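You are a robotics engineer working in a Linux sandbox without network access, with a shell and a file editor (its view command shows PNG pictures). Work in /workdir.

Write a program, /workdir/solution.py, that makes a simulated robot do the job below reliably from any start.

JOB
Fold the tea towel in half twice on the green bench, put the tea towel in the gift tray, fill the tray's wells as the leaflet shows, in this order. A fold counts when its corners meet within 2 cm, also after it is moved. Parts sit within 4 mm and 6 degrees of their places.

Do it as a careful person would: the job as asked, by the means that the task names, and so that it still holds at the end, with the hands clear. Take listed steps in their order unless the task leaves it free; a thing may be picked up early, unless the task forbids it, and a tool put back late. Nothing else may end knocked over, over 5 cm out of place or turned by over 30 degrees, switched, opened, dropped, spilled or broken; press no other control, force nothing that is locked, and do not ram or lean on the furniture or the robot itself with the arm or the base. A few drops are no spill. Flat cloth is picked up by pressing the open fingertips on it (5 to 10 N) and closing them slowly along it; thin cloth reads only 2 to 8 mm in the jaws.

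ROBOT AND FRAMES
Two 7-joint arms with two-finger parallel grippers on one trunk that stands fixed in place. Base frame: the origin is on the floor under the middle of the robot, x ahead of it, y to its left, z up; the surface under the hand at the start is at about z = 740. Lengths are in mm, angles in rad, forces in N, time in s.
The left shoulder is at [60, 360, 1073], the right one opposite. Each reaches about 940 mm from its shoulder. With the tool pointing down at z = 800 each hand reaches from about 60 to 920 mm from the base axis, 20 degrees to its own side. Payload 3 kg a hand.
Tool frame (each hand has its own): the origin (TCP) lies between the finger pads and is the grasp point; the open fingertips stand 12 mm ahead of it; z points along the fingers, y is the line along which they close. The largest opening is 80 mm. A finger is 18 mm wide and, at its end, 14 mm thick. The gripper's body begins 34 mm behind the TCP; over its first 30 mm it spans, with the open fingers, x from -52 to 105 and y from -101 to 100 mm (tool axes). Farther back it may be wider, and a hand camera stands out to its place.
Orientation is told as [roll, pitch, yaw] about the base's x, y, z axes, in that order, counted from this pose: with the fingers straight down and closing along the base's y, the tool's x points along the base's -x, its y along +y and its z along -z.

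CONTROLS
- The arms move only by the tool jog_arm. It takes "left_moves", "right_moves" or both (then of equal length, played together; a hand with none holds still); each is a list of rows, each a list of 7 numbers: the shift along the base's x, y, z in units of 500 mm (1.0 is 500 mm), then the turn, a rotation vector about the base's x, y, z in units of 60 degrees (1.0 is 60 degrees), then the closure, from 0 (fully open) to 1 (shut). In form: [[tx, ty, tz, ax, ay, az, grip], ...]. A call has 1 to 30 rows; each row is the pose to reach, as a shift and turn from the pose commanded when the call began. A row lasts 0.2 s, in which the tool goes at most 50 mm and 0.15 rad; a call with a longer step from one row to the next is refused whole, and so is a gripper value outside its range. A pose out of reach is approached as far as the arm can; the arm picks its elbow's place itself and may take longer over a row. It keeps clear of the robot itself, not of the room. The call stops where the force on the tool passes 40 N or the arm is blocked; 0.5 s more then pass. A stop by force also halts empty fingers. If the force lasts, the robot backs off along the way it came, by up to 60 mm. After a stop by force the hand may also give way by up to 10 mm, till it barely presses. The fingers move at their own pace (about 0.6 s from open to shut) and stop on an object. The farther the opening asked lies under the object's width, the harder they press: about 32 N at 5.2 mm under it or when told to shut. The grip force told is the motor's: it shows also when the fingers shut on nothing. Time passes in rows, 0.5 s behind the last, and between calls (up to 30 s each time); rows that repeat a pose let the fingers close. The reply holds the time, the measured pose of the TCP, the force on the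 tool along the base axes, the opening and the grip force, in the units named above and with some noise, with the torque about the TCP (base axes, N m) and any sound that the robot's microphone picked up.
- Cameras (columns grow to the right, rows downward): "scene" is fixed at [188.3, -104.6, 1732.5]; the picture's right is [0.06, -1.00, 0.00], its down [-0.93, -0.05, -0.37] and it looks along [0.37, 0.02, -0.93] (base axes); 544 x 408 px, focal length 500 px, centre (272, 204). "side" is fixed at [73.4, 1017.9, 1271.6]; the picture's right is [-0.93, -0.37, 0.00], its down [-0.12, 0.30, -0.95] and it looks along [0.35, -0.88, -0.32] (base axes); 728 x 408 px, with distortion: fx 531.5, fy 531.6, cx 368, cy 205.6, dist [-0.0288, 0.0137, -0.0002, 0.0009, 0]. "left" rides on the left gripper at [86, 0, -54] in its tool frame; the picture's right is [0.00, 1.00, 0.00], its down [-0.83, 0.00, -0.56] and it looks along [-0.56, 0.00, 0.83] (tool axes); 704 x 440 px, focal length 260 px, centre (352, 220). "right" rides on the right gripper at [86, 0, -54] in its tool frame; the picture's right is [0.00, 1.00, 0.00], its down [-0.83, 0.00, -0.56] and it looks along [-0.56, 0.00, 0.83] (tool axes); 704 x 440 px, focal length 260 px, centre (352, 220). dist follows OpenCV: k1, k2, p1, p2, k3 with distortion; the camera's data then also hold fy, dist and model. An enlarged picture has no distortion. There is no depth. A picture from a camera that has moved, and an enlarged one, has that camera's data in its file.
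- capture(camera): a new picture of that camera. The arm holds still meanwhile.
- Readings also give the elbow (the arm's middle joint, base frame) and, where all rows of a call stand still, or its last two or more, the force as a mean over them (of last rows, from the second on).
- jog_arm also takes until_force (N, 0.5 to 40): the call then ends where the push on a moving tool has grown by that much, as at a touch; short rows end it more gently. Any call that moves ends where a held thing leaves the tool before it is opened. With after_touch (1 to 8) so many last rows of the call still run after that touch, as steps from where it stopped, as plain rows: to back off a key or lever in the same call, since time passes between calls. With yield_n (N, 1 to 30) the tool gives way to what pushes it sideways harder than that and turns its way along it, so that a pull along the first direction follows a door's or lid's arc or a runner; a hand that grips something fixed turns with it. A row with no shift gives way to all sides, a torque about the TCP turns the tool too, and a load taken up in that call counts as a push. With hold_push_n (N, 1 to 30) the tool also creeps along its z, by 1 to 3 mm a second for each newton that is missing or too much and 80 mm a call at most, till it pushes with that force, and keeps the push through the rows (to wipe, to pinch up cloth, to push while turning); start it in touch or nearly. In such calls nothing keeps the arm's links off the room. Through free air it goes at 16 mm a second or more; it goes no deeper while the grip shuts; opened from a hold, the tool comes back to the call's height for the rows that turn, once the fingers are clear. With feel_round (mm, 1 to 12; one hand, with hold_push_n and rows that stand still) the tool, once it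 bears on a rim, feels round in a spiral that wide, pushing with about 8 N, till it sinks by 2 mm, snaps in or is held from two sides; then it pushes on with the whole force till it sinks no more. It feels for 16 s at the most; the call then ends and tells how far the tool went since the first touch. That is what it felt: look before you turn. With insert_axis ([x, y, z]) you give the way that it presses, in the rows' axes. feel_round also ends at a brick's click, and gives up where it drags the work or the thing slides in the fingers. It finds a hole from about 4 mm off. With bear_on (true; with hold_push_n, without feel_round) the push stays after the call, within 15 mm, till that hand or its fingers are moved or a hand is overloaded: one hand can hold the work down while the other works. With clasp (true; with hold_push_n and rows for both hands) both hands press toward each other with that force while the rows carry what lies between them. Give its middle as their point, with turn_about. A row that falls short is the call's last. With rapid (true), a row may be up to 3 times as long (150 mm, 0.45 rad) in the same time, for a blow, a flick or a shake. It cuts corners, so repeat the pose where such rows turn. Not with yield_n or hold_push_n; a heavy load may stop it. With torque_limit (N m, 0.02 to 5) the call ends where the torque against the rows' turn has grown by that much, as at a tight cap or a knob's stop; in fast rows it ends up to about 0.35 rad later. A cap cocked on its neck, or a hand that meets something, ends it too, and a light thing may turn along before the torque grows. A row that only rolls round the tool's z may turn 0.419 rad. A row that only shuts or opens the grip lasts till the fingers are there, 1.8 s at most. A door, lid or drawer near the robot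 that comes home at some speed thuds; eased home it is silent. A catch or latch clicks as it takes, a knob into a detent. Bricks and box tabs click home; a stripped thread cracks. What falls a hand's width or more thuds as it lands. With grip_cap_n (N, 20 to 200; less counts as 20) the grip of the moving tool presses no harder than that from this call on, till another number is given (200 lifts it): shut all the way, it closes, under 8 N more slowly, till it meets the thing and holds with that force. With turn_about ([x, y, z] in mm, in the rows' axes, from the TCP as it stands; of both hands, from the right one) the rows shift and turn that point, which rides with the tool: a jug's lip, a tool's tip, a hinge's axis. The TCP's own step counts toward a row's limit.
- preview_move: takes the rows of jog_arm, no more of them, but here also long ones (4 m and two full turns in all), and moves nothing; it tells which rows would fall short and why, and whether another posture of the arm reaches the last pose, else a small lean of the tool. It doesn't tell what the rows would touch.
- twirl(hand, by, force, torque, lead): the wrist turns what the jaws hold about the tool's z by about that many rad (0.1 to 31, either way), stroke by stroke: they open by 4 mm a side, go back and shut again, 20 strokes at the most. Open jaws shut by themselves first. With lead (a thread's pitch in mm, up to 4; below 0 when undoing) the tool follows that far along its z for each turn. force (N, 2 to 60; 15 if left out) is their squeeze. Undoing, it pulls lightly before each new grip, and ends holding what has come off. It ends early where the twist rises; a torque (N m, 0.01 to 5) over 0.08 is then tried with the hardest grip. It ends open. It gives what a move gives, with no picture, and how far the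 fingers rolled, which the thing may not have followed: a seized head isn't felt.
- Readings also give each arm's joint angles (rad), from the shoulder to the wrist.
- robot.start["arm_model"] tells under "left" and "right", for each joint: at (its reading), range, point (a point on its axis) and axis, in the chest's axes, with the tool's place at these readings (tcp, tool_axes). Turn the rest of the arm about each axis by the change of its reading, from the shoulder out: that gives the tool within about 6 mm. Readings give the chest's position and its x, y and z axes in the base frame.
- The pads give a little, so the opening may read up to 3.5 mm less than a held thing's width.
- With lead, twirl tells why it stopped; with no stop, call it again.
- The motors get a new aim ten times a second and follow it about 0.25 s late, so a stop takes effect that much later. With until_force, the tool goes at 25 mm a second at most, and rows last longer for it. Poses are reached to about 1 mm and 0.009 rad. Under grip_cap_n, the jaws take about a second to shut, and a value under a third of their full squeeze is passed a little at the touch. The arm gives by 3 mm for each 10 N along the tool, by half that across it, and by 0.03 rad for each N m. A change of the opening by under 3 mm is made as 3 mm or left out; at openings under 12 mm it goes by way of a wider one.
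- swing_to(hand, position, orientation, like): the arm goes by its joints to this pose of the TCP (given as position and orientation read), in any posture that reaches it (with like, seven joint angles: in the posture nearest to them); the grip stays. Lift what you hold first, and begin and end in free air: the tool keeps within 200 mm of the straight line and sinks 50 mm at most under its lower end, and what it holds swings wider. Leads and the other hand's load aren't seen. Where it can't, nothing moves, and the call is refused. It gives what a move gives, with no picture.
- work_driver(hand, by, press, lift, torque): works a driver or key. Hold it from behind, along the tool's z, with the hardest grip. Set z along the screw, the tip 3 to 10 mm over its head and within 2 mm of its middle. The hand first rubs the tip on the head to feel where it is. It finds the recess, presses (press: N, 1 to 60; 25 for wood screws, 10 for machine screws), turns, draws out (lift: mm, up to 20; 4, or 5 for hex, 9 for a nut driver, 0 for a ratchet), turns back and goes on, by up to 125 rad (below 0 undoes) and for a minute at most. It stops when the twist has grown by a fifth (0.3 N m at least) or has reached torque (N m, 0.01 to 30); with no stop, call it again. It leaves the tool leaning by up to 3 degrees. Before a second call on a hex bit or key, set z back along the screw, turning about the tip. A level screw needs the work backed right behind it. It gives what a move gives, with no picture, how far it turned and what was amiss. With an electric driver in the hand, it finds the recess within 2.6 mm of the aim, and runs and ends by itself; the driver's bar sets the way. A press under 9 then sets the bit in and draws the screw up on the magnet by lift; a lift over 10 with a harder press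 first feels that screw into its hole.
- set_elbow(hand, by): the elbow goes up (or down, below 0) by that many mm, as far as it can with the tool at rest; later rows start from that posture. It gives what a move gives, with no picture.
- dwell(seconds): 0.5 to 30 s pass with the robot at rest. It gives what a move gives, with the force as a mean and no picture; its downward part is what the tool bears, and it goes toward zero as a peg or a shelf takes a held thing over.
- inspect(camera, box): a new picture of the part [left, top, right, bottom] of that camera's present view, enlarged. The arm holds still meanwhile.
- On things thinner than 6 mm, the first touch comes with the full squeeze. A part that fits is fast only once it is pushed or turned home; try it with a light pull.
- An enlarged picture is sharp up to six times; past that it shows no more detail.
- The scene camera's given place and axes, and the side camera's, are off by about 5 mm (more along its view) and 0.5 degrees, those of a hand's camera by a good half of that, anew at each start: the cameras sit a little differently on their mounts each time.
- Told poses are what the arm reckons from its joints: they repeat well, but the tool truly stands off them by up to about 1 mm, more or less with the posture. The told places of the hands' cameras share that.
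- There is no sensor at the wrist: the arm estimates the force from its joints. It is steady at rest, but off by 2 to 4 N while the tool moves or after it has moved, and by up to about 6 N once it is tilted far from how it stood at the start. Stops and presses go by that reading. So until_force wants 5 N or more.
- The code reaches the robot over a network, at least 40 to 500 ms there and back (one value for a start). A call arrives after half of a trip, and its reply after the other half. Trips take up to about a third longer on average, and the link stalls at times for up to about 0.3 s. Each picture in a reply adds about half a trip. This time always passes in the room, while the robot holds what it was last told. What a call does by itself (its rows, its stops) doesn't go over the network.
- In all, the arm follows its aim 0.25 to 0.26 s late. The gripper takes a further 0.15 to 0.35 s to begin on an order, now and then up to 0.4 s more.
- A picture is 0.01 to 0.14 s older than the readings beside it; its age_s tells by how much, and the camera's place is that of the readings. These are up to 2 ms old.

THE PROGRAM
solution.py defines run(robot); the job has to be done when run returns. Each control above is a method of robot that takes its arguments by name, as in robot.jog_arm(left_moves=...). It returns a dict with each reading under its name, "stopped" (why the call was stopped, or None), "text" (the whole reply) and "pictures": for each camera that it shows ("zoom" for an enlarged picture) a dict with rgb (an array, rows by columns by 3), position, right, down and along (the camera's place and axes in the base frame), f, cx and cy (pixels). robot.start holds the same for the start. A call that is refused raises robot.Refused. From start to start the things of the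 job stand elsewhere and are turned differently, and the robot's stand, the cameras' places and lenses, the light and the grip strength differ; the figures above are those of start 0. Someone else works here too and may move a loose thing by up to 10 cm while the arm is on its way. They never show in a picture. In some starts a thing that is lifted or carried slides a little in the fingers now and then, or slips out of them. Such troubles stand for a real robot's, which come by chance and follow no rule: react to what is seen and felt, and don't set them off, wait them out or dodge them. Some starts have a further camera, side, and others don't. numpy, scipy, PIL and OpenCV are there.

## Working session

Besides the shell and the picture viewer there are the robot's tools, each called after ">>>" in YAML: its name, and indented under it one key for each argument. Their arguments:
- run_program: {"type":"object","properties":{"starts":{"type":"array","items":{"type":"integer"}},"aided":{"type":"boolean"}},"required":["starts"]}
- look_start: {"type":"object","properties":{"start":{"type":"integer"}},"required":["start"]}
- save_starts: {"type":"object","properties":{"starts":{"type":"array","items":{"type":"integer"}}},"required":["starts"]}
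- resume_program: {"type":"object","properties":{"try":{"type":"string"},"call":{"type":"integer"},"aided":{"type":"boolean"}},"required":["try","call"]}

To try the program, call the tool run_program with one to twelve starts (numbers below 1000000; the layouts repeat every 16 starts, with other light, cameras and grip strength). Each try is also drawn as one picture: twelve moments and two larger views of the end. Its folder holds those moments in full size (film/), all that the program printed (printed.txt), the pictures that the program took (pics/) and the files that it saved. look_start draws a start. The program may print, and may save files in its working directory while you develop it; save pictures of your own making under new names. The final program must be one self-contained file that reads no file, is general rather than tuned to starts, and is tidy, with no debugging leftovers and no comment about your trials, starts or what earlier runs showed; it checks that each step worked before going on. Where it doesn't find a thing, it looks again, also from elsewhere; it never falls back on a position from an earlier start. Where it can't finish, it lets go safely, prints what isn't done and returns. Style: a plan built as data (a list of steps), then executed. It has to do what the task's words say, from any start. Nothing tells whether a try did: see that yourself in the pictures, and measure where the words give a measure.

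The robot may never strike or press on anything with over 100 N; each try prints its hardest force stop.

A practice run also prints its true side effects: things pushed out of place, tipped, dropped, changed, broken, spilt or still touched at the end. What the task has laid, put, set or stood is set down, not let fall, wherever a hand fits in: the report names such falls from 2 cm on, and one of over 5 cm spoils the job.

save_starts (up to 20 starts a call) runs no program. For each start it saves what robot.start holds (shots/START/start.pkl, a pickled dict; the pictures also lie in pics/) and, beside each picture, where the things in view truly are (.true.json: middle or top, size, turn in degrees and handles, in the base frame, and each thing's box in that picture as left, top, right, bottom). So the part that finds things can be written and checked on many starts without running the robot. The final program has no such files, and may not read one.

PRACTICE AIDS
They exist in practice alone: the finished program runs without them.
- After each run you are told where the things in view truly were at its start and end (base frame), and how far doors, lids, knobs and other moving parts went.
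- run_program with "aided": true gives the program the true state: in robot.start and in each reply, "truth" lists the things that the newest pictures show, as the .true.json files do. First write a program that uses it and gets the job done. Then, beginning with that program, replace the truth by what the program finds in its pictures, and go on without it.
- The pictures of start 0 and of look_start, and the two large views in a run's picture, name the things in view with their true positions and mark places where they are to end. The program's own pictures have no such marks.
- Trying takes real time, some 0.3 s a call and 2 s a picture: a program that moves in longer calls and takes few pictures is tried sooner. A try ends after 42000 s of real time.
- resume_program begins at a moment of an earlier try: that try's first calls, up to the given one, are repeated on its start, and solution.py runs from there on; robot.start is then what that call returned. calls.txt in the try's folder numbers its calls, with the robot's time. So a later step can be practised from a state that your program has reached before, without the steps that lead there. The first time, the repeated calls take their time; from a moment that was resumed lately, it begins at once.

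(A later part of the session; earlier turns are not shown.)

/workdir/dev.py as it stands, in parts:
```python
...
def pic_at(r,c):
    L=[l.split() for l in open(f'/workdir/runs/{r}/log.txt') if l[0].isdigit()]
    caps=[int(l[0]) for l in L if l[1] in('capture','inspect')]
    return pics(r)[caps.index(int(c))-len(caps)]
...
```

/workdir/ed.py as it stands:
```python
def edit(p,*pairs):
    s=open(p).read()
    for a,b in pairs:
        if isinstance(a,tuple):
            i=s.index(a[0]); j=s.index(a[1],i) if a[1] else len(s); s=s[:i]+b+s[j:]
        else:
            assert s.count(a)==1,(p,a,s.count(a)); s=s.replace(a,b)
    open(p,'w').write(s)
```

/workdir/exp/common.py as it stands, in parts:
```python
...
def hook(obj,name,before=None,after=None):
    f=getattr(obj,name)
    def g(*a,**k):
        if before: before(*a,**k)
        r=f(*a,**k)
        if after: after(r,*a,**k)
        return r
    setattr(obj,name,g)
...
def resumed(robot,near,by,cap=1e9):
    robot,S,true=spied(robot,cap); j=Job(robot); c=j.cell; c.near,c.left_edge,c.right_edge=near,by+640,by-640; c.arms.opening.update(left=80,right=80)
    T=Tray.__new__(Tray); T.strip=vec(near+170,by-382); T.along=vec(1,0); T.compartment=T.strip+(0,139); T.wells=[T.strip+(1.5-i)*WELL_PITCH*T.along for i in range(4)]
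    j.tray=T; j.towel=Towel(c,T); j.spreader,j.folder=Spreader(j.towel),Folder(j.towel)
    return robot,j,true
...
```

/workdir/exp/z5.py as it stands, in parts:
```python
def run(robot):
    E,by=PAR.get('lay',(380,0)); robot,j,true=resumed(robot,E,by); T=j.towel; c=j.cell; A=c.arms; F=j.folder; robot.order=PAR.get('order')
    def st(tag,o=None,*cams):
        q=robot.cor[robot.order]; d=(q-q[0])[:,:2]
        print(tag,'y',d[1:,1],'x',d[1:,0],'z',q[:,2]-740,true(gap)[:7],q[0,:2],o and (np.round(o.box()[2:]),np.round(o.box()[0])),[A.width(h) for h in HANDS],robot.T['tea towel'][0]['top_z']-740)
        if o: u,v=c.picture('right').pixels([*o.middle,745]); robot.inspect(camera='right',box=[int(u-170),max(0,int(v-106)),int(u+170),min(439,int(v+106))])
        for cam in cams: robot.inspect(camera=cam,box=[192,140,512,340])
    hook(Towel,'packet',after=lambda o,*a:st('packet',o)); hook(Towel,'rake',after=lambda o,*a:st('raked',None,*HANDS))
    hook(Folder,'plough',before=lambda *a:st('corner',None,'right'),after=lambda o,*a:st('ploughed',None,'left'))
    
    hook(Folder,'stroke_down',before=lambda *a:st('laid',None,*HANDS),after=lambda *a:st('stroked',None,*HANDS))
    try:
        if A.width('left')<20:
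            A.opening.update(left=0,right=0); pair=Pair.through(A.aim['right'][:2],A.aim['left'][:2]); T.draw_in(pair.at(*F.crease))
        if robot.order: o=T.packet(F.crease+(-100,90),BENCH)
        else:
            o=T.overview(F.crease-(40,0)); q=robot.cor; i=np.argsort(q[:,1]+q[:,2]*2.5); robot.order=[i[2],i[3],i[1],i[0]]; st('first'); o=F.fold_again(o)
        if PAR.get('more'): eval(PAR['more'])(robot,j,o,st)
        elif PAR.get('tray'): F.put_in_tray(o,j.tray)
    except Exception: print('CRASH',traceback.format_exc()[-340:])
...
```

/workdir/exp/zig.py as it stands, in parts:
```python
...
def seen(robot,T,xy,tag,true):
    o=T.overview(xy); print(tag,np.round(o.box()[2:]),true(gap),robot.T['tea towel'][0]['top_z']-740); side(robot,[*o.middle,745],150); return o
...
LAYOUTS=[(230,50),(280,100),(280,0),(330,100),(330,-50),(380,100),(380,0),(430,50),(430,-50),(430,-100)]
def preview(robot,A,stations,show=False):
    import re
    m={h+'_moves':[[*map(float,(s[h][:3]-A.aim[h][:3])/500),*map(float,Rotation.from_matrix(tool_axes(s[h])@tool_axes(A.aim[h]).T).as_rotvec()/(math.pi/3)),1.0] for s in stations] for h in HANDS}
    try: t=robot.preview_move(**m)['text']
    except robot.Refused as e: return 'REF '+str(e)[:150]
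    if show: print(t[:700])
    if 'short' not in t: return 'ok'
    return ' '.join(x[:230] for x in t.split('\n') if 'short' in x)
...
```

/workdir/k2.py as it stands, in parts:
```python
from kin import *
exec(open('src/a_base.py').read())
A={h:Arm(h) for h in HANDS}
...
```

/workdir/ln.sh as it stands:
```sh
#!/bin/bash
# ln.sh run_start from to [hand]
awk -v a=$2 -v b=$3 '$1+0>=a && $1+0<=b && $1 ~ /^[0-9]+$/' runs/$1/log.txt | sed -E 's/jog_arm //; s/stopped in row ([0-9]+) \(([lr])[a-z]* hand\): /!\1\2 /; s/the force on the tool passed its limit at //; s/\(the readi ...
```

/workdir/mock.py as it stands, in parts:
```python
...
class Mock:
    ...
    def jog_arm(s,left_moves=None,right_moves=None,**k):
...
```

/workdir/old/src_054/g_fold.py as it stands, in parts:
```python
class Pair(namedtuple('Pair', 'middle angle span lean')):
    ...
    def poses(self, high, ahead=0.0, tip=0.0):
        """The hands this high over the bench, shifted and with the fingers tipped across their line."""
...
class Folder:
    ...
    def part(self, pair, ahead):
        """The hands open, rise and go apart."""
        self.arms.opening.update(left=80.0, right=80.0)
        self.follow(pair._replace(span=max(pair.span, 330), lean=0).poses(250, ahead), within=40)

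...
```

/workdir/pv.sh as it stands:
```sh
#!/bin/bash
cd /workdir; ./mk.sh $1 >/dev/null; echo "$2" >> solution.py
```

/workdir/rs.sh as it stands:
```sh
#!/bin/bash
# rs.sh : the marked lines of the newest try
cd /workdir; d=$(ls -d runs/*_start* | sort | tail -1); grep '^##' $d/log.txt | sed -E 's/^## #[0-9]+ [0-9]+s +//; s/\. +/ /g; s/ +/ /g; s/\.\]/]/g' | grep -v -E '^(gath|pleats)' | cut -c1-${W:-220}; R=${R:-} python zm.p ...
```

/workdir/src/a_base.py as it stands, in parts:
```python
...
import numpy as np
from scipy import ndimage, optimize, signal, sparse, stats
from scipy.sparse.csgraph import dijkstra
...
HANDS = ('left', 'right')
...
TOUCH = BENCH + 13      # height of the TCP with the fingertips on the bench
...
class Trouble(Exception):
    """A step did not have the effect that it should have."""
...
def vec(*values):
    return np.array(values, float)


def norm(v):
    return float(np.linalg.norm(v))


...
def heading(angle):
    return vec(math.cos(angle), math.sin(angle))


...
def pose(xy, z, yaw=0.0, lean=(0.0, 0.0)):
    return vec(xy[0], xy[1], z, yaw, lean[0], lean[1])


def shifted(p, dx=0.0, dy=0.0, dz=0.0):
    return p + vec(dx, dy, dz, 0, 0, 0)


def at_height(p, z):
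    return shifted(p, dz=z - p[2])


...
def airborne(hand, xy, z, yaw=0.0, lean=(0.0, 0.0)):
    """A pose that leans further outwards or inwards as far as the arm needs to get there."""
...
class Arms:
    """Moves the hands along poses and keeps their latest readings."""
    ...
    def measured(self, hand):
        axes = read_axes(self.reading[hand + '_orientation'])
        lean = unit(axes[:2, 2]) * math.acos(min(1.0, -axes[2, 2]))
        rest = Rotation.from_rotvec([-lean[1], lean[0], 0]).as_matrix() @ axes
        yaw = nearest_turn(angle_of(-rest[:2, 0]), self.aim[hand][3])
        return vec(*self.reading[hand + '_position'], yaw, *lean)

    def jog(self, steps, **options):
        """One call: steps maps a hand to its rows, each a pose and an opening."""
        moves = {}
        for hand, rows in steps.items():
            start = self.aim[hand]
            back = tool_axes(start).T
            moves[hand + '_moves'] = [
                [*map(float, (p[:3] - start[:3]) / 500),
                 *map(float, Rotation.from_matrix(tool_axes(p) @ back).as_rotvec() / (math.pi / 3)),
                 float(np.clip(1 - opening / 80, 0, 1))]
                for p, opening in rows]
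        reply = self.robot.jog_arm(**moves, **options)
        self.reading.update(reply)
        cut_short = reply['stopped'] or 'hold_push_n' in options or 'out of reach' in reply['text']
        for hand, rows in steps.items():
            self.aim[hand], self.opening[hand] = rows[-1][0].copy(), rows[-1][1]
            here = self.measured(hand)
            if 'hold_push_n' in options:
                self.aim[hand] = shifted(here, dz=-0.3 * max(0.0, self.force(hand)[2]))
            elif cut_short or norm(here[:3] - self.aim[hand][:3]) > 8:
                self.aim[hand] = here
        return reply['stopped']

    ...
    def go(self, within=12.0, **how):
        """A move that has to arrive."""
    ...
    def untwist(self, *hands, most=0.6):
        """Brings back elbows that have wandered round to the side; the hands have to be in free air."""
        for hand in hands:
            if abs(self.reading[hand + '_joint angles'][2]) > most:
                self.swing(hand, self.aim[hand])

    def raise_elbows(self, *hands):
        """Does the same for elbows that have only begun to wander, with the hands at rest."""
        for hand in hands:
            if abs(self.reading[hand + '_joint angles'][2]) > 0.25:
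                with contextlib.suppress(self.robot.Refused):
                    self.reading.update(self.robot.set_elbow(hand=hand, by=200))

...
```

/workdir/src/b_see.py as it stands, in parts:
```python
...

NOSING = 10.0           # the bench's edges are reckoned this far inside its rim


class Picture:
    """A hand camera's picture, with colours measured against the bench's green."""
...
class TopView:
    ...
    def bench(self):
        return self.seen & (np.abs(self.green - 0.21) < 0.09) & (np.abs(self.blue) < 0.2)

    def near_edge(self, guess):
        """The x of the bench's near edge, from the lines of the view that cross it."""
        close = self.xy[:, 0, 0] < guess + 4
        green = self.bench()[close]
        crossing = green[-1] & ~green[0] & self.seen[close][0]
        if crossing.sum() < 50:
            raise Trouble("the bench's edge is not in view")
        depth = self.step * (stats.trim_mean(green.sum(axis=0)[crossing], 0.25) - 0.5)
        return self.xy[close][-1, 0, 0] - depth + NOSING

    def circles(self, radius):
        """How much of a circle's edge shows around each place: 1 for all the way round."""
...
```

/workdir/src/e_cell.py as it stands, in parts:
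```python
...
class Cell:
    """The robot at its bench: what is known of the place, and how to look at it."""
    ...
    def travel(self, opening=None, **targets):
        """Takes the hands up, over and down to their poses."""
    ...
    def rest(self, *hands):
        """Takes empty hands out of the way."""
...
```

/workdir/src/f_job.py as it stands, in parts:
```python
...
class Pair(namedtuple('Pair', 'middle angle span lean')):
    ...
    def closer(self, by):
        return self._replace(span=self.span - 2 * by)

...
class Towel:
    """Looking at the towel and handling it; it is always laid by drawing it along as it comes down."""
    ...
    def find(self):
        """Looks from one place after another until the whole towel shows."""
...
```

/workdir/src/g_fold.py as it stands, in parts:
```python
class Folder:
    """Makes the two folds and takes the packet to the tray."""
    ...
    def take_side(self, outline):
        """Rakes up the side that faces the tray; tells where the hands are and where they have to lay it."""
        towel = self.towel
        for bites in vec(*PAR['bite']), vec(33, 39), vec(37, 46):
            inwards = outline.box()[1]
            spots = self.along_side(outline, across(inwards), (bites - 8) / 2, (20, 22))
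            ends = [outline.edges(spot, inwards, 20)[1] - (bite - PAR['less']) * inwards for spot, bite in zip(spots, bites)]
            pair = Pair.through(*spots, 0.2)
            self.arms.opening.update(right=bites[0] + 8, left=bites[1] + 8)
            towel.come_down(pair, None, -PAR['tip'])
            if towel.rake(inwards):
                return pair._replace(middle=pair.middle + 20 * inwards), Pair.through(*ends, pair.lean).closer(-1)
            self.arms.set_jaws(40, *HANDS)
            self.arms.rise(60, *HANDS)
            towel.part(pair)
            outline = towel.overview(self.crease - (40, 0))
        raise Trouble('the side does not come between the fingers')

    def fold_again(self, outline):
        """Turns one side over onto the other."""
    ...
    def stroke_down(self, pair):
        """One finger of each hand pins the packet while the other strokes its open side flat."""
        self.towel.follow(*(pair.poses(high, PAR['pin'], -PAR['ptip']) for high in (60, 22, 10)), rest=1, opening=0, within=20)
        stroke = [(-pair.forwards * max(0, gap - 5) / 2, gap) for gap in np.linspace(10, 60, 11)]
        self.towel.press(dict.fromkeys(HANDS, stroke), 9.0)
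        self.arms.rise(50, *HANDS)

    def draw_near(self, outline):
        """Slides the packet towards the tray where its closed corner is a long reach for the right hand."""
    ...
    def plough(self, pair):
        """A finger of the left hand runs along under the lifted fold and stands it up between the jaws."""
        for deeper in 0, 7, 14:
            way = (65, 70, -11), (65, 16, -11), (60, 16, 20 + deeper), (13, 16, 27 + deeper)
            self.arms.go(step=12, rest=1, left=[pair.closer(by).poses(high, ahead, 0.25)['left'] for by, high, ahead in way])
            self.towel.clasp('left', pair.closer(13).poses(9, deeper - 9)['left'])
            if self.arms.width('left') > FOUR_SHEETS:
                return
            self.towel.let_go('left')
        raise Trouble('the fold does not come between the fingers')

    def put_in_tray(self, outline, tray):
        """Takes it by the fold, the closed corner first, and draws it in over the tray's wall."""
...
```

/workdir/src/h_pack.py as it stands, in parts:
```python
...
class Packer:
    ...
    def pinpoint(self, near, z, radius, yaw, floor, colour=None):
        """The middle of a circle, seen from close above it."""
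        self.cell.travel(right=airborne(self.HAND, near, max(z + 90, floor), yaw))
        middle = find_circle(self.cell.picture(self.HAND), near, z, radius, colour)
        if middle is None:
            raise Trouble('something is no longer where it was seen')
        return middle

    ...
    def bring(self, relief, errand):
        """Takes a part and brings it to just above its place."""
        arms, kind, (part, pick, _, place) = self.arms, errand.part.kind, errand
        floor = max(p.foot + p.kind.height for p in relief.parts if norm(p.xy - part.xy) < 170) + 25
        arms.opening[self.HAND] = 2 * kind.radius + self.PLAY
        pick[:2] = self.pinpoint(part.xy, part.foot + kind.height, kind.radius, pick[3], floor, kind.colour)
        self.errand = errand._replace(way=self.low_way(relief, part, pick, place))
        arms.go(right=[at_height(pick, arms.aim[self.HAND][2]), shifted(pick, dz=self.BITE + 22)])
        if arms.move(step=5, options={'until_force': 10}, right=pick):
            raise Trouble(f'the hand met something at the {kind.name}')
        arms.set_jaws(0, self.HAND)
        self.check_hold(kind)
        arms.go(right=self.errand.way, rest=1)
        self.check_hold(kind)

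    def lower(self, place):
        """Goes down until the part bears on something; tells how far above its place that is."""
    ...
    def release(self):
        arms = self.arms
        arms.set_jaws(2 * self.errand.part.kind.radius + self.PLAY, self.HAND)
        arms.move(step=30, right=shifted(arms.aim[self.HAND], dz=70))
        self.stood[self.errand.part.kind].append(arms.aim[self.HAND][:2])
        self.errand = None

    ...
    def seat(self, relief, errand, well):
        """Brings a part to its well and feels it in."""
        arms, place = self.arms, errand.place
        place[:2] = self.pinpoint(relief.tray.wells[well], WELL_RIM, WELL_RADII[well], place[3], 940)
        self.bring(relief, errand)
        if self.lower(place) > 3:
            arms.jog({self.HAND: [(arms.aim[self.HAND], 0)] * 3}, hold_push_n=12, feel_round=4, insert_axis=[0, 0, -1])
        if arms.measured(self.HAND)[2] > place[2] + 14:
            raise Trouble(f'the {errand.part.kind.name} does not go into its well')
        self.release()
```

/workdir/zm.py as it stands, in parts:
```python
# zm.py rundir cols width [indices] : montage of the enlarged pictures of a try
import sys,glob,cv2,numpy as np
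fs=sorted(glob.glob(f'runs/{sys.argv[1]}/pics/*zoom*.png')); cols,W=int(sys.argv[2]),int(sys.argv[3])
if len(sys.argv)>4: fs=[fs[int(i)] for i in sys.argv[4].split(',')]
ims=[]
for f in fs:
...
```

```bash
cd /workdir; cp -r src old/src_156; python - <<'E'
from ed import edit
edit('src/g_fold.py',
("for bites in vec(*PAR['bite']), vec(33, 39), vec(37, 46):","for bites in vec(39, 36), vec(42, 40), vec(46, 46):"),
("(bite - PAR['less']) * inwards for spot, bite in zip(spots, bites)]","back * inwards for spot, back in zip(spots, bites + (-5, 4))]"),
("-PAR['tip']","-0.02"),("PAR['pin'], -PAR['ptip']","16, -0.015"))
edit('src/h_pack.py',
("""        if self.lower(place) > 3:
            arms.jog({self.HAND: [(arms.aim[self.HAND], 0)] * 3}, hold_push_n=12, feel_round=4, insert_axis=[0, 0, -1])
        if arms.measured(self.HAND)[2] > place[2] + 14:
            raise Trouble(f'the {errand.part.kind.name} does not go into its well')
        self.release()
""","""        for shift in (0, 0), (1.8, 0), (-1.8, 0), (0, 1.8), (0, -1.8):
            arms.move(right=[at_height(p, place[2] + 36) for p in (arms.aim[self.HAND], shifted(place, *shift))])
            if self.lower(shifted(place, *shift)) < 12:
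                return self.release()
        raise Trouble(f'the {errand.part.kind.name} does not go into its well')
"""),
("""Brings a part to its well and feels it in.""","""Brings a part to its well and sets it in, a little to one side where it meets the rim."""),
("""        floor = max(p.foot + p.kind.height for p in relief.parts if norm(p.xy - part.xy) < 170) + 25
""","""        floor = max(p.foot + p.kind.height for p in relief.parts if norm(p.xy - part.xy) < 170) + 25
"""),
("""        self.cell.travel(right=airborne(self.HAND, near, max(z + 90, floor), yaw))
""","""        self.cell.travel(right=airborne(self.HAND, near, max(z + 90, floor), yaw))
        self.arms.raise_elbows(self.HAND)
"""))
edit('src/b_see.py',("""NOSING = 10.0           # the bench's edges are reckoned this far inside its rim


""",""),('''    def near_edge(self, guess):
        """The x of the bench's near edge, from the lines of the view that cross it."""
        close = self.xy[:, 0, 0] < guess + 4
        green = self.bench()[close]
        crossing = green[-1] & ~green[0] & self.seen[close][0]
        if crossing.sum() < 50:
            raise Trouble("the bench's edge is not in view")
        depth = self.step * (stats.trim_mean(green.sum(axis=0)[crossing], 0.25) - 0.5)
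        return self.xy[close][-1, 0, 0] - depth + NOSING

''',''))
edit('src/a_base.py',("signal, sparse, stats","signal, sparse"))
E
cat > exp/z4.py <<'E'
def run(robot):
    import re
    tt=[t for t in robot.start['truth'] if t['name']=='green bench'][0]['top']; near,by=tt[0]-365,tt[1]
    robot,j,true=resumed(robot,near,by); c=j.cell; A=c.arms; T=j.towel; F=j.folder
    c.rest('left')
    J=lambda:np.round(A.reading['right_joint angles'],2)[:3]
    for fix in PAR.get('fix',()):
        c.travel(right=airborne('right',(670,-416),1100,3.0,(0.4,0))); c.travel(right=pose((532,-329),1040,0)); c.travel(right=pose((394,-510),999,0)); a=J()
        c.travel(right=pose((394,-510),899,0)); b=J()
        if fix: A.raise_elbows('right')
        d=J(); A.go(right=pose((392,-511),830,0)); print(fix,a,b,d,J()); c.rest('right')
    c.travel(left=pose((480,330),1050,-1.5),right=pose((480,-50),1050,1.5)); A.untwist(*HANDS,most=0.2); st=[]; home=dict(A.aim)
    nop=lambda *a,**k:None
    def move(a,step=0,rest=0,opening=0,options=0,within=0,**w):
        for i in range(len(np.atleast_2d(next(iter(w.values()))))): A.aim.update({h:np.atleast_2d(w[h])[i] for h in w}); st.append(dict(A.aim))
    Arms.go=Arms.move=move; Towel.take_hold=lambda t,h,l=0,lift=22:move(0,**{x:at_height(A.aim[x],TOUCH+lift) for x in h}); Cell.rest=Towel.check_hold=Towel.overview=Arms.set_jaws=Towel.press=Arms.raise_elbows=nop; Arms.width=lambda *a:5
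    Cell.travel=lambda c,opening=None,**t:move(0,**t)
    Towel.rake=lambda t,i:1; Towel.clasp=lambda t,h,e:move(0,**{h:e})
    class Box:
        def __init__(s,m,ax,L,W): s.m,s.ax,s.L,s.W=m,ax,L,W; s.middle=m
        def box(s): return s.m,s.ax,s.L,s.W
        def edges(s,p,d,b=0): h=(s.L if abs(d@s.ax)>0.9 else s.W)/2; q=p-d*((p-s.m)@d); return q-h*d,q+h*d
    S={}; Towel.packet=lambda t,xy,f:Box(xy,heading(S['rot']),238,170)
    def tryit(op):
        st.clear(); op(); A.aim.update(home); r=preview(robot,A,st[:30]); return (f'({len(st)})'+(r[r.find('row'):].replace('the arm would meet the other arm; short by','arms')[:60]) if r!='ok' else r)
    for near,by in LAYOUTS:
        c.near,c.left_edge=near,by+640; j.tray.strip=vec(near+170,by-382); j.tray.compartment=j.tray.strip+(0,139); T=Towel(c,j.tray); F=Folder(T); out=[]
        for S['rot'] in -0.12,0,0.15:
            a=tryit(lambda:F.fold_again(Box(F.crease-(100,0),heading(math.pi/2+S['rot']),325,232)))
            o=F.draw_near(Box(F.crease+(-100,83),heading(S['rot']),238,170)); A.aim.update(home)
            out.append(a+' / '+tryit(lambda:F.put_in_tray(o,j.tray)))
        print(near,by,' | '.join(out))
E
./pv.sh z4 "PAR=dict(fix=(0,1))"
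```

```text
(no output)
```

>>> run_program:
  starts: [8]
  aided: true

```text
start 8: the program ran to its end; ended at 58 s after 80 calls; force stops 0; side effects: none; picture: runs/157_start8/film.png
truly, at the start (base frame, mm): tea towel middle [589.0, 253.0, 759.0], its own corners [[551.0, 177.0, 741.0], [627.0, 156.0, 741.0], [574.0, 331.0, 741.0], [508.0, 360.0, 741.0]], 26% lying open; green bench top [745.0, 0.0, 740.0], turned 90.0 degrees; gift tray top [550.0, -243.0, 744.0], turned 90.0 degrees; copper cup middle [661.0, -60.0, 770.0], turned 137.0 degrees; copper cup middle [758.0, -225.0, 770.0], turned -139.0 degrees; tea tin middle [805.0, -10.0, 775.0], turned 116.0 degrees; pocket flask middle [778.0, -418.0, 820.0], turned 134.0 degrees; gift tray middle [550.0, -280.0, 757.0], turned -90.0 degrees
truly, at the end (base frame, mm): tea towel middle [589.0, 253.0, 759.0], its own corners [[551.0, 177.0, 741.0], [627.0, 156.0, 741.0], [574.0, 331.0, 741.0], [508.0, 360.0, 741.0]], 26% lying open; green bench top [745.0, 0.0, 740.0], turned 90.0 degrees; gift tray top [550.0, -243.0, 744.0], turned 90.0 degrees; copper cup middle [661.0, -60.0, 770.0], turned 137.0 degrees; copper cup middle [758.0, -225.0, 770.0], turned -139.0 degrees; tea tin middle [805.0, -10.0, 775.0], turned 116.0 degrees; pocket flask middle [778.0, -418.0, 820.0], turned 134.0 degrees; gift tray middle [550.0, -280.0, 757.0], turned -90.0 degrees
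```

```bash
cd /workdir; W=400 ./rs.sh
```

```text
0 [-0.1 -0.5 -0.3] [-0.1 -0.2 -0.4] [-0.1 -0.2 -0.4] [ 0 0 -0.4]
1 [ 0.1 -0.5 -0.6] [ 0.2 -0.3 -0.7] [ 0.2 -0.3 -0.7] [ 0.3 0.1 -0.7]
230 50 ok / ok | ok / ok | ok / ok
280 100 ok / ok | ok / ok | ok / ok
280 0 ok / ok | ok / ok | ok / ok
330 100 ok / ok | ok / ok | ok / ok
330 -50 ok / ok | ok / ok | ok / ok
380 100 ok / ok | ok / ok | ok / ok
380 0 ok / ok | ok / ok | ok / ok
430 50 ok / ok | ok / ok | ok / ok
430 -50 ok / ok | ok / ok | ok / ok
430 -100 ok / ok | ok / ok | ok / ok
03:33:50
```

```bash
cd /workdir; W=170 ./ln.sh 157_start8 10 20 r; grep -h set_elbow -B1 runs/135_start8[5-7]/log.txt | sed -E 's/F\[[^]]*\] w[0-9.]* //g' | cut -c1-170 | head -12; W=190 ./ln.sh 152_start56 31 37
```

```text
10 travel t=31  | r [630 -402 1097] F[-1 -0 -1] w79.9 J0.5,-0.1,-0.6,-0.1,-2.6
11 travel t=33  | r [670 -416 1100] F[-2 -0 -0] w79.9 J0.5,-0.0,-0.6,0.1,-3.1
12 travel t=38  | r [554 -344 1050] F[1 0 -1] w79.9 J0.5,-0.2,-0.4,-0.1,-0.4
13 travel t=40  | r [532 -329 1040] F[0 -0 0] w79.9 J0.4,-0.2,-0.3,-0.1,0.1
14 travel t=42  | r [394 -510 999] F[0 -0 1] w79.9 J0.1,-0.5,-0.6,-0.4,-0.1
15 travel t=44  | r [394 -510 899] F[0 -1 0] w79.9 J0.2,-0.3,-0.7,-0.3,-0.2
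16 set_elbow raise_elbows t=45  | r [393 -510 899] F[0 -1 0] w79.9 J0.2,-0.3,-0.7,-0.3,-0.2 REACH right hand out of reach, approached as far as the arm can: row 1
17  t=46  | r [392 -511 830] F[-0 1 1] w79.9 J0.3,0.1,-0.7,0.1,-0.5
18 rest>travel t=49  | r [420 -330 1080] F[0 -0 0] w79.9 J0.3,-0.6,-0.2,-0.1,0.2
19 travel t=53  | r [480 -50 1050] F[-0 0 -0] w79.9 J0.8,-0.1,-0.1,-0.0,-0.9
20 swing_to untwist>swing t=54  | r [480 -50 1050] F[1 -0 0] w79.9 J0.8,-0.1,-0.1,-0.0,-0.9
## #186 492s  pleats [2.7, 2.3]
187 set_elbow stretch_and_lay>lift>raise_elbows t=494  | l [569 390 774] J-0.5,0.5,0.4,-0.5,-2.5 | r [441 39 762] J0.8,0.6,0.0,0.0,-0.8 REACH left hand out of reach, appr
--
## #281 771s  gath [78]
282 set_elbow lay>lift>raise_elbows t=773  | l [661 162 774] J-0.0,0.8,0.4,-0.4,-2.4 | r [419 -330 1080] J0.2,-0.6,-0.1,-0.1,0.1 REACH left hand out of reach, approached 
--
## #310 861s  gath [64]
311 set_elbow lay>lift>raise_elbows t=863  | l [664 90 774] J0.2,0.8,0.2,-0.3,-0.0 | r [418 -330 1078] J-0.0,-0.6,0.1,0.1,0.0 REACH left hand out of reach, approached as 
--
## #322 903s  pleats [3.1, 2.3]
323 set_elbow stretch_and_lay>lift>raise_elbows t=904  | l [580 530 763] J0.4,0.7,-0.6,0.8,0.7 | r [642 107 773] J0.6,1.0,0.2,-0.2,-1.4 REACH right hand out of reach, app
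324 set_elbow stretch_and_lay>lift>raise_elbows t=906  | l [580 530 764] J-0.1,0.6,-0.2,0.3,1.0 | r [642 106 773] J0.6,1.0,0.2,-0.2,-1.4 REACH left hand out of reach, app
31 put_in_tray>draw_near>rise t=658  | l [380 662 1079] F[-0 -0 -0] w80.2 J-1.0,-0.3,0.3,0.1,-0.8 | r [525 64 804] F[2 -0 1] w79.8 J0.4,0.7,0.4,-0.4,-0.8
32 draw_near>packet>travel t=660  | l [379 662 1080] F[-0 -1 0] w80.2 J-1.0,-0.3,0.3,0.1,-0.8 | r [518 75 965] F[1 2 1] w79.8 J0.3,0.4,0.5,-0.2,-0.7
33 capture draw_near>packet>outline
34 capture put_in_tray>draw_near>st
35 inspect put_in_tray>draw_near>st
36 put_in_tray>come_down>travel t=666  | l [460 147 952] F[-0 -1 1] w60.0 J-0.6,-0.2,1.1,0.3,-0.6 | r [597 -28 952] F[1 1 2] w60.0 J0.1,0.4,0.5,-0.2,-1.5
37 put_in_tray>come_down>follow t=669  | l [435 45 760] F[0 -1 2] w60.0 J0.1,0.6,0.5,-1.4,2.0 | r [622 74 760] F[1 0 2] w60.0 J0.3,1.2,0.6,-0.4,-2.5
```

```bash
cd /workdir; python - <<'E'
from ed import edit
edit('src/h_pack.py',("        self.arms.raise_elbows(self.HAND)\n","        self.arms.untwist(self.HAND, most=0.35)\n"))
edit('src/a_base.py',
('''    def jog(self, steps, **options):
        """One call: steps maps a hand to its rows, each a pose and an opening."""
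        moves = {}
''','''    def as_moves(self, steps):
        """The robot's form of steps, which maps a hand to its rows, each a pose and an opening."""
        moves = {}
'''),
('''                for p, opening in rows]
        reply = self.robot.jog_arm(**moves, **options)
''','''                for p, opening in rows]
        return moves

    def can_follow(self, hand, way):
        return 'short' not in self.robot.preview_move(**self.as_moves({hand: [(p, 0) for p in way]}))['text']

    def jog(self, steps, **options):
        reply = self.robot.jog_arm(**self.as_moves(steps), **options)
'''))
edit('src/g_fold.py',
('''            way = (65, 70, -11), (65, 16, -11), (60, 16, 20 + deeper), (13, 16, 27 + deeper)
            self.arms.go(step=12, rest=1, left=[pair.closer(by).poses(high, ahead, 0.25)['left'] for by, high, ahead in way])
''','''            for entry in 65, 55, 45, 30:
                stations = (entry, 70, -11), (entry, 16, -11), (entry - 5, 16, 20 + deeper), (13, 16, 27 + deeper)
                way = [pair.closer(by).poses(high, ahead, 0.25)['left'] for by, high, ahead in stations]
                if self.arms.can_follow('left', way):
                    break
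            self.arms.go(step=12, rest=1, left=way)
'''))
edit('exp/z5.py',("    hook(Folder,'plough'","    hook(Arms,'can_follow',after=lambda r,*a:print('can',r))\n    hook(Folder,'plough'"))
E
./pv.sh z5 "PAR=dict(tray=1)"
```

```text
(no output)
```

>>> resume_program:
  try: "151_start56"
  call: 249
  aided: true

```text
start 56: the program ran to its end; ended at 715 s after 55 calls; force stops 0; side effects: none; picture: runs/158_start56/film.png
truly, at the start (base frame, mm): tea towel middle [589.0, 253.0, 759.0], its own corners [[551.0, 177.0, 741.0], [627.0, 156.0, 741.0], [574.0, 331.0, 741.0], [508.0, 360.0, 741.0]], 26% lying open; green bench top [745.0, 0.0, 740.0], turned 90.0 degrees; gift tray top [550.0, -243.0, 744.0], turned 90.0 degrees; copper cup middle [661.0, -60.0, 770.0], turned 137.0 degrees; copper cup middle [758.0, -225.0, 770.0], turned -139.0 degrees; tea tin middle [805.0, -10.0, 775.0], turned 116.0 degrees; pocket flask middle [778.0, -418.0, 820.0], turned 134.0 degrees; gift tray middle [550.0, -280.0, 757.0], turned -90.0 degrees; gift leaflet middle [988.0, -21.0, 873.0], turned -88.0 degrees
truly, at the end (base frame, mm): tea towel middle [548.0, -252.0, 751.0], its own corners [[451.0, -168.0, 745.0], [447.0, -170.0, 745.0], [439.0, -184.0, 751.0], [449.0, -175.0, 745.0]], 24% lying open; green bench top [745.0, 0.0, 740.0], turned 90.0 degrees; gift tray top [550.0, -243.0, 744.0], turned 90.0 degrees; copper cup middle [560.0, -566.0, 770.0], turned 139.0 degrees; copper cup middle [758.0, -225.0, 770.0], turned -139.0 degrees; tea tin middle [650.0, -567.0, 775.0], turned 118.0 degrees; pocket flask middle [440.0, -567.0, 820.0], turned 133.0 degrees; gift tray middle [550.0, -280.0, 757.0], turned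 -90.0 degrees
```

```bash
cd /workdir; ./rs.sh 4 340
```

```text
first y [ 0 -317 -324] x [0 3 0] z [ 1 3 17 1] GAPS 2 [397 235] None [80.2, 80.2] 17.0
raked y [ -1 -273 -282] x [-1 8 -4] z [ 1 2 49 21] GAPS 2 [404 231] None [3.0, 3.0] 49.0
laid y [ -1 1 -15] x [-1 -5 -9] z [ 1 2 1 20] GAP 26 [406 237] None [79.8, 79.8] 25.0
stroked y [ 0 3 -6] x [-1 -8 -7] z [1 3 1 8] GAP 12 [402 234] None [60.4, 60.4] 21.0
packet y [ 0 3 -6] x [-1 -8 -7] z [1 3 1 8] GAP 12 [402 234] (([245., 172]), ([509., 173])) [80.2, 80.2] 21.0
packet y [ 0 3 -6] x [-1 -8 -6] z [1 3 1 8] GAP 12 [402 195] (([243., 173]), ([511., 131])) [80.2, 80.2] 20.0
corner y [ 0 3 -6] x [-1 -5 -6] z [1 3 1 9] GAP 12 [440 180] None [80.2, 6.8] 110.0
can True
ploughed y [ 0 1 -17] x [ -2 -7 -14] z [1 2 1 7] GAP 23 [436 166] None [4.2, 6.8] 111.0
packet y [ 7 5 -9] x [ 2 -2 -10] z [ 5 5 5 11] GAP 21 [ 449 -175] (([241., 179]), ([ 556., -246])) [80.2, 79.8] 35.0
03:41:11
```

View /workdir/v/a.png

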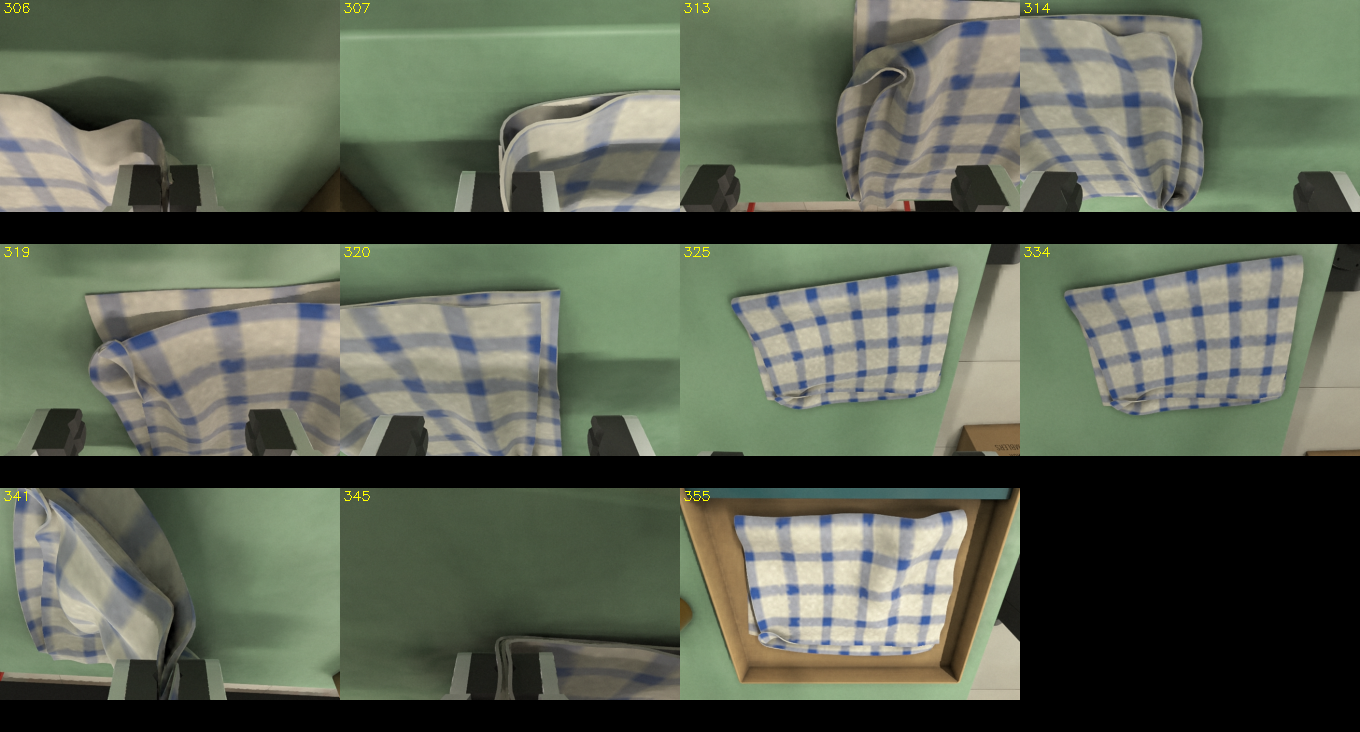

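```bash
cd /workdir; for r in 14{2,3,4,5,6,7,8,9} 15{0,1,2,3}; do echo "$r $(tail -1 runs/${r}_start56/solution.py | cut -c1-110)"; grep '^##' runs/${r}_start56/log.txt | grep -E 'raked|packet' | head -2| sed -E 's/^## #[0-9]+ [0-9]+s +//; s/\. +/ /g; s/ +/ /g; s/\.\]/]/g' | cut -c1-130; done; python - <<'E'
from dev import *
ims=[]
for r in (146,147,148,149,150,151,152,153):
    R=f'{r}_start56'; L=open(f'runs/{R}/log.txt').read().split('\n')
    try:
        i=[k for k,l in enumerate(L) if l.startswith('##') and ' packet ' in l][0]; c=[l for l in L[i:] if ' inspect' in l][0].split()[0]
        im=cv2.resize(cv2.imread(pic_at(R,c)),(380,238)); cv2.putText(im,str(r),(3,14),0,0.5,(0,255,255)); ims.append(im)
    except Exception as e: ims.append(np.zeros((238,380,3),np.uint8))
cv2.imwrite('v/a.png',np.vstack([np.hstack(ims[:4]),np.hstack(ims[4:])]))
E
```

```text
142 PAR=dict(d=30,ins=(20,22),lip=24,h=25,h2=17,tray=27,tip=0.04)
raked y [ 0 -300 -311] x [0 4 1] z [ 1 3 17 1] GAPS 2 [419 239] None [11.4, 10.6] 18.0 [-243.0]
raked y [ 0 -2 -20] x [-1 1 -7] z [ 1 3 4 10] GAP 23 [422 247] None [10.3, 11.0] 17.0 [-243.0]
143 
144 PAR=dict(R=695)
raked y [ -8 -290 -289] x [-6 10 2] z [ 1 2 40 19] GAPS 10 [417 234] None [2.3, 2.7] 40.0
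packet y [-8 33 21] x [-6 13 11] z [ 1 2 1 11] GAP 45 [416 233] (([245., 178]), ([532., 183])) [80.2, 79.8] 28.0
145 PAR=dict()
raked y [ -1 -298 -298] x [0 6 4] z [ 1 3 36 19] GAPS 2 [419 238] None [1.9, 2.3] 38.0
packet y [-1 9 -5] x [ 0 17 9] z [ 1 3 1 12] GAP 20 [419 238] (([241., 172]), ([539., 167])) [79.8, 80.2] 24.0
146 PAR=dict(low=(13,4,0.2),op=30,sp=2)
raked y [ 0 -297 -297] x [0 5 1] z [ 1 3 36 20] GAPS 2 [421 237] None [2.3, 2.3] 38.0
packet y [ 0 6 -14] x [-1 11 1] z [1 3 2 9] GAP 23 [422 237] (([238., 171]), ([538., 164])) [79.8, 79.8] 19.0
147 PAR=dict(low=(20,0,0.3),op=40,sp=2,O=29,lip=16,g=8)
raked y [ 0 -303 -302] x [ 0 -1 1] z [ 1 3 36 19] GAPS 2 [419 239] None [1.9, 2.3] 36.0
packet y [ 1 1 -14] x [ 0 -4 -5] z [ 1 3 3 10] GAP 17 [421 248] (([237., 172]), ([527., 167])) [79.8, 80.2] 16.0
148 PAR=dict(low=(22,0,0.35),op=40,sp=2,O=40,lip=21,g=12,ins=(40,18),more='flatten')
raked y [ 0 -286 -324] x [ 0 -1 0] z [ 1 3 37 1] GAPS 2 [430 236] None [3.4, 1.9] 38.0
packet y [ 0 -1 -186] x [ 0 -9 97] z [1 3 1 1] GAPS 2 [429 236] (([241., 204]), ([542., 155])) [80.2, 79.8] 30.0
149 PAR=dict(low=(22,0,0.35),op=40,sp=2,O=43,lip=28,ins=(20,20),more='flatten')
raked y [ 0 -287 -287] x [0 1 1] z [ 1 3 44 28] GAPS 2 [422 236] None [3.4, 2.3] 44.0
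packet y [ 0 26 5] x [ 0 -6 -10] z [ 1 3 1 10] GAP 27 [421 234] (([243., 188]), ([529., 181])) [80.2, 80.2] 27.0
150 PAR=dict(low=(22,0,0.35),op=40,sp=2,O=38,lip=28,ins=(20,20),tip=0.0)
raked y [ -5 -288 -288] x [-4 4 -5] z [ 1 2 39 17] GAPS 6 [422 232] None [1.1, 2.7] 39.0
packet y [-5 18 8] x [-4 -3 -3] z [ 1 2 1 10] GAP 23 [423 239] (([243., 173]), ([528., 172])) [80.2, 79.8] 19.0
151 PAR=dict(tray=1)
raked y [ -2 -290 -289] x [-2 1 -4] z [ 1 2 40 19] GAPS 3 [402 229] None [2.7, 2.7] 40.0
packet y [ -2 1 -14] x [-2 -2 1] z [ 1 2 2 14] GAP 19 [402 235] (([237., 174]), ([512., 161])) [79.4, 79.4] 26.0
152 PAR=dict(tray=1)
raked y [ -2 -290 -290] x [-1 1 -3] z [ 1 2 39 19] GAPS 2 [402 230] None [2.7, 2.7] 39.0
packet y [ -1 4 -14] x [-1 -3 -6] z [1 2 2 8] GAP 19 [400 241] (([238., 173]), ([518., 184])) [80.2, 79.8] 15.0
153 PAR=dict(bite=(39,36),less=5,tip=0.02,pin=16,ptip=0.015)
raked y [ 0 -277 -286] x [ 0 8 -4] z [ 1 3 45 17] GAPS 2 [405 235] None [2.7, 3.0] 45.0
packet y [ 0 6 -3] x [ 0 -9 -8] z [1 3 1 9] GAP 12 [401 233] (([245., 174]), ([512., 175])) [80.2, 79.8] 23.0tail: cannot open 'runs/143_start56/solution.py' for reading: No such file or directory
grep: runs/143_start56/log.txt: No such file or directory
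```

View /workdir/v/a.png

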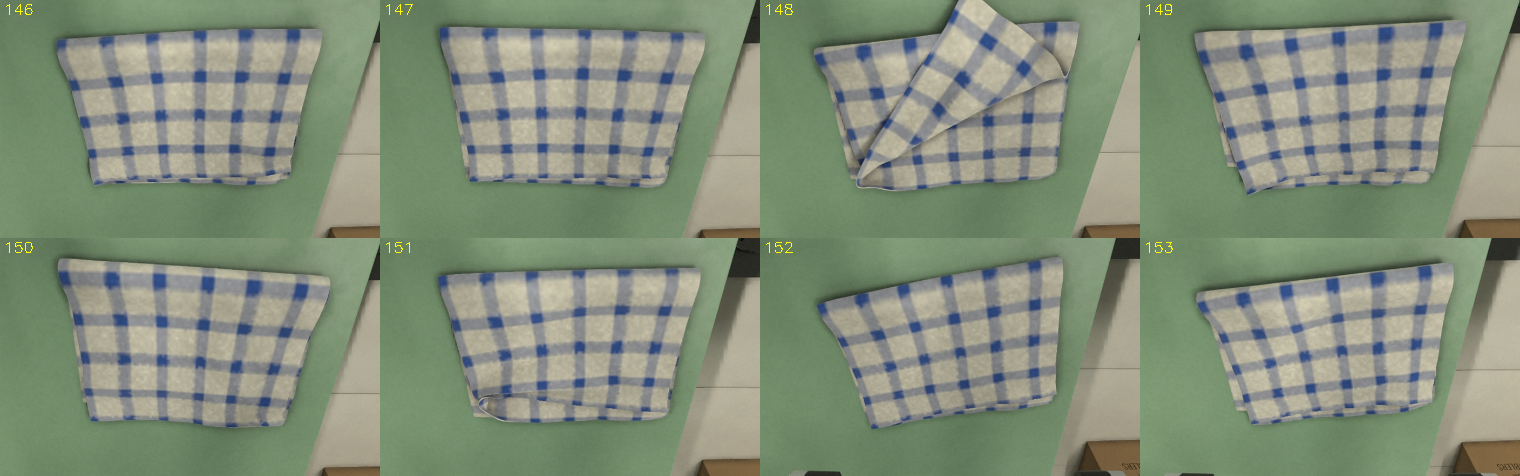

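```bash
cd /workdir; for d in runs/1{07,20}_start*; do grep -E '^## .* (second|tray) ' $d/log.txt | grep -B1 ' tray ' | grep -v '^--' | sed -E "s/^## #[0-9]+ [0-9]+s/${d##*start}/" | cut -c1-130; done | head -40; ls -d runs/12[1-9]_* runs/13[0-4]_* | tr '\n' ' '; grep -n -A8 'def take_side' runs/152_start56/solution.py | tail -6
```

```text
73 second 257x171 w169,166 l254,228 GAP 38 [[-17,-4,3],[-15,0,4],[20,6,4],[13,0,13]] 
73 tray 262x177 w154,172 l227,234 GAP 41 [[-14,-12,7],[-18,-6,8],[17,15,9],[15,3,17]] [5. 4.]
73 Could not put the towel in the tray: after the move to the tray the towel measures 262 by 177 mm.
73 tray 266x195 a31 k2.7 N443 F438 R287 L279 z[6,7,16,8] 
74 second 241x168 w164,162 l237,228 GAP 16 [[7,-4,1],[5,1,2],[-4,3,6],[-7,1,8]] 
74 tray 245x172 w169,161 l238,228 GAP 16 [[6,-3,5],[5,2,7],[-5,0,11],[-7,1,13]] [8. 4.]
76 second 231x170 w166,163 l229,227 GAP 13 [[-3,-6,1],[1,3,3],[2,3,9],[0,-1,10]] 
76 tray 241x177 w174,156 l239,221 GAP 16 [[-1,3,17],[-4,-6,25],[3,3,29],[3,1,32]] [13. 22.]
76 tray 239x178 a27 k2.4 N441 F448 R310 L316 z[24,16,31,28] 
77 second 247x178 w169,171 l236,232 GAP 25 [[8,-5,1],[-9,10,1],[4,-11,1],[-3,5,6]] 
77 tray 251x174 w165,171 l232,225 GAP 22 [[-11,0,5],[10,-4,5],[11,2,6],[-11,2,7]] [ 6. 10.]
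77 tray 256x205 a31 k2.7 N448 F444 R299 L298 z[4,6,4,5] 
77 second 244x171 w163,169 l240,227 GAP 20 [[-4,4,1],[10,5,1],[4,-11,2],[-10,1,3]] 
77 tray 240x170 w162,166 l237,222 GAP 15 [[4,-9,6],[4,6,6],[-2,3,7],[-6,1,9]] [-2.  4.]
79 second 242x170 w169,166 l239,231 GAP 20 [[0,-9,1],[-2,7,1],[8,3,2],[-6,-2,17]] 
79 tray 237x173 w168,166 l232,223 GAP 18 [[1,-7,5],[0,3,5],[-1,4,7],[0,-1,22]] [4. 7.]
80 second 250x178 w163,175 l236,229 GAP 32 [[19,4,1],[-12,2,1],[7,-10,1],[-13,2,6]] 
80 tray 253x200 w188,176 l223,220 GAP 92 [[-43,-22,7],[16,2,39],[31,6,54],[-3,14,57]] [10. 36.]
80 Could not put the towel in the tray: after the move to the tray the towel measures 253 by 200 mm.
80 tray 254x178 a27 k2.3 N397 F435 R256 L285 z[6,56,38,53] 
80 second 251x189 w186,164 l237,228 GAP 56 [[16,28,1],[-19,-16,4],[-5,-19,10],[8,7,16]] 
80 tray 247x178 w166,162 l234,235 GAP 41 [[6,21,5],[-15,-5,10],[0,-18,17],[8,2,23]] [-5.  4.]
81 second 236x182 w176,156 l235,228 GAP 35 [[-9,-10,2],[11,19,4],[1,-5,4],[-2,-3,15]] 
81 tray 248x179 w176,155 l246,222 GAP 30 [[-11,-4,8],[10,18,12],[-3,-6,14],[4,-8,19]] [10. -2.]
81 tray 256x192 a31 k3.1 N441 F424 R313 L290 z[13,7,18,11] 
runs/121_start56 runs/122_start56 runs/123_start56 runs/124_start56 runs/125_start56 runs/126_start56 runs/127_start12 runs/127_start4 runs/128_start8 runs/129_start56 runs/130_start56 runs/131_start56 runs/132_start56 runs/133_start56 runs/134_start8 1241-        for bites in vec(30, 33), vec(33, 39), vec(37, 46):
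1242-            inwards = outline.box()[1]
1243-            spots = self.along_side(outline, across(inwards), (bites - 8) / 2, (20, 22))
1244-            ends = [outline.edges(spot, inwards, 20)[1] - (bite - 6) * inwards for spot, bite in zip(spots, bites)]
1245-            pair = Pair.through(*spots, 0.2)
1246-            self.arms.opening.update(right=bites[0] + 8, left=bites[1] + 8)
```

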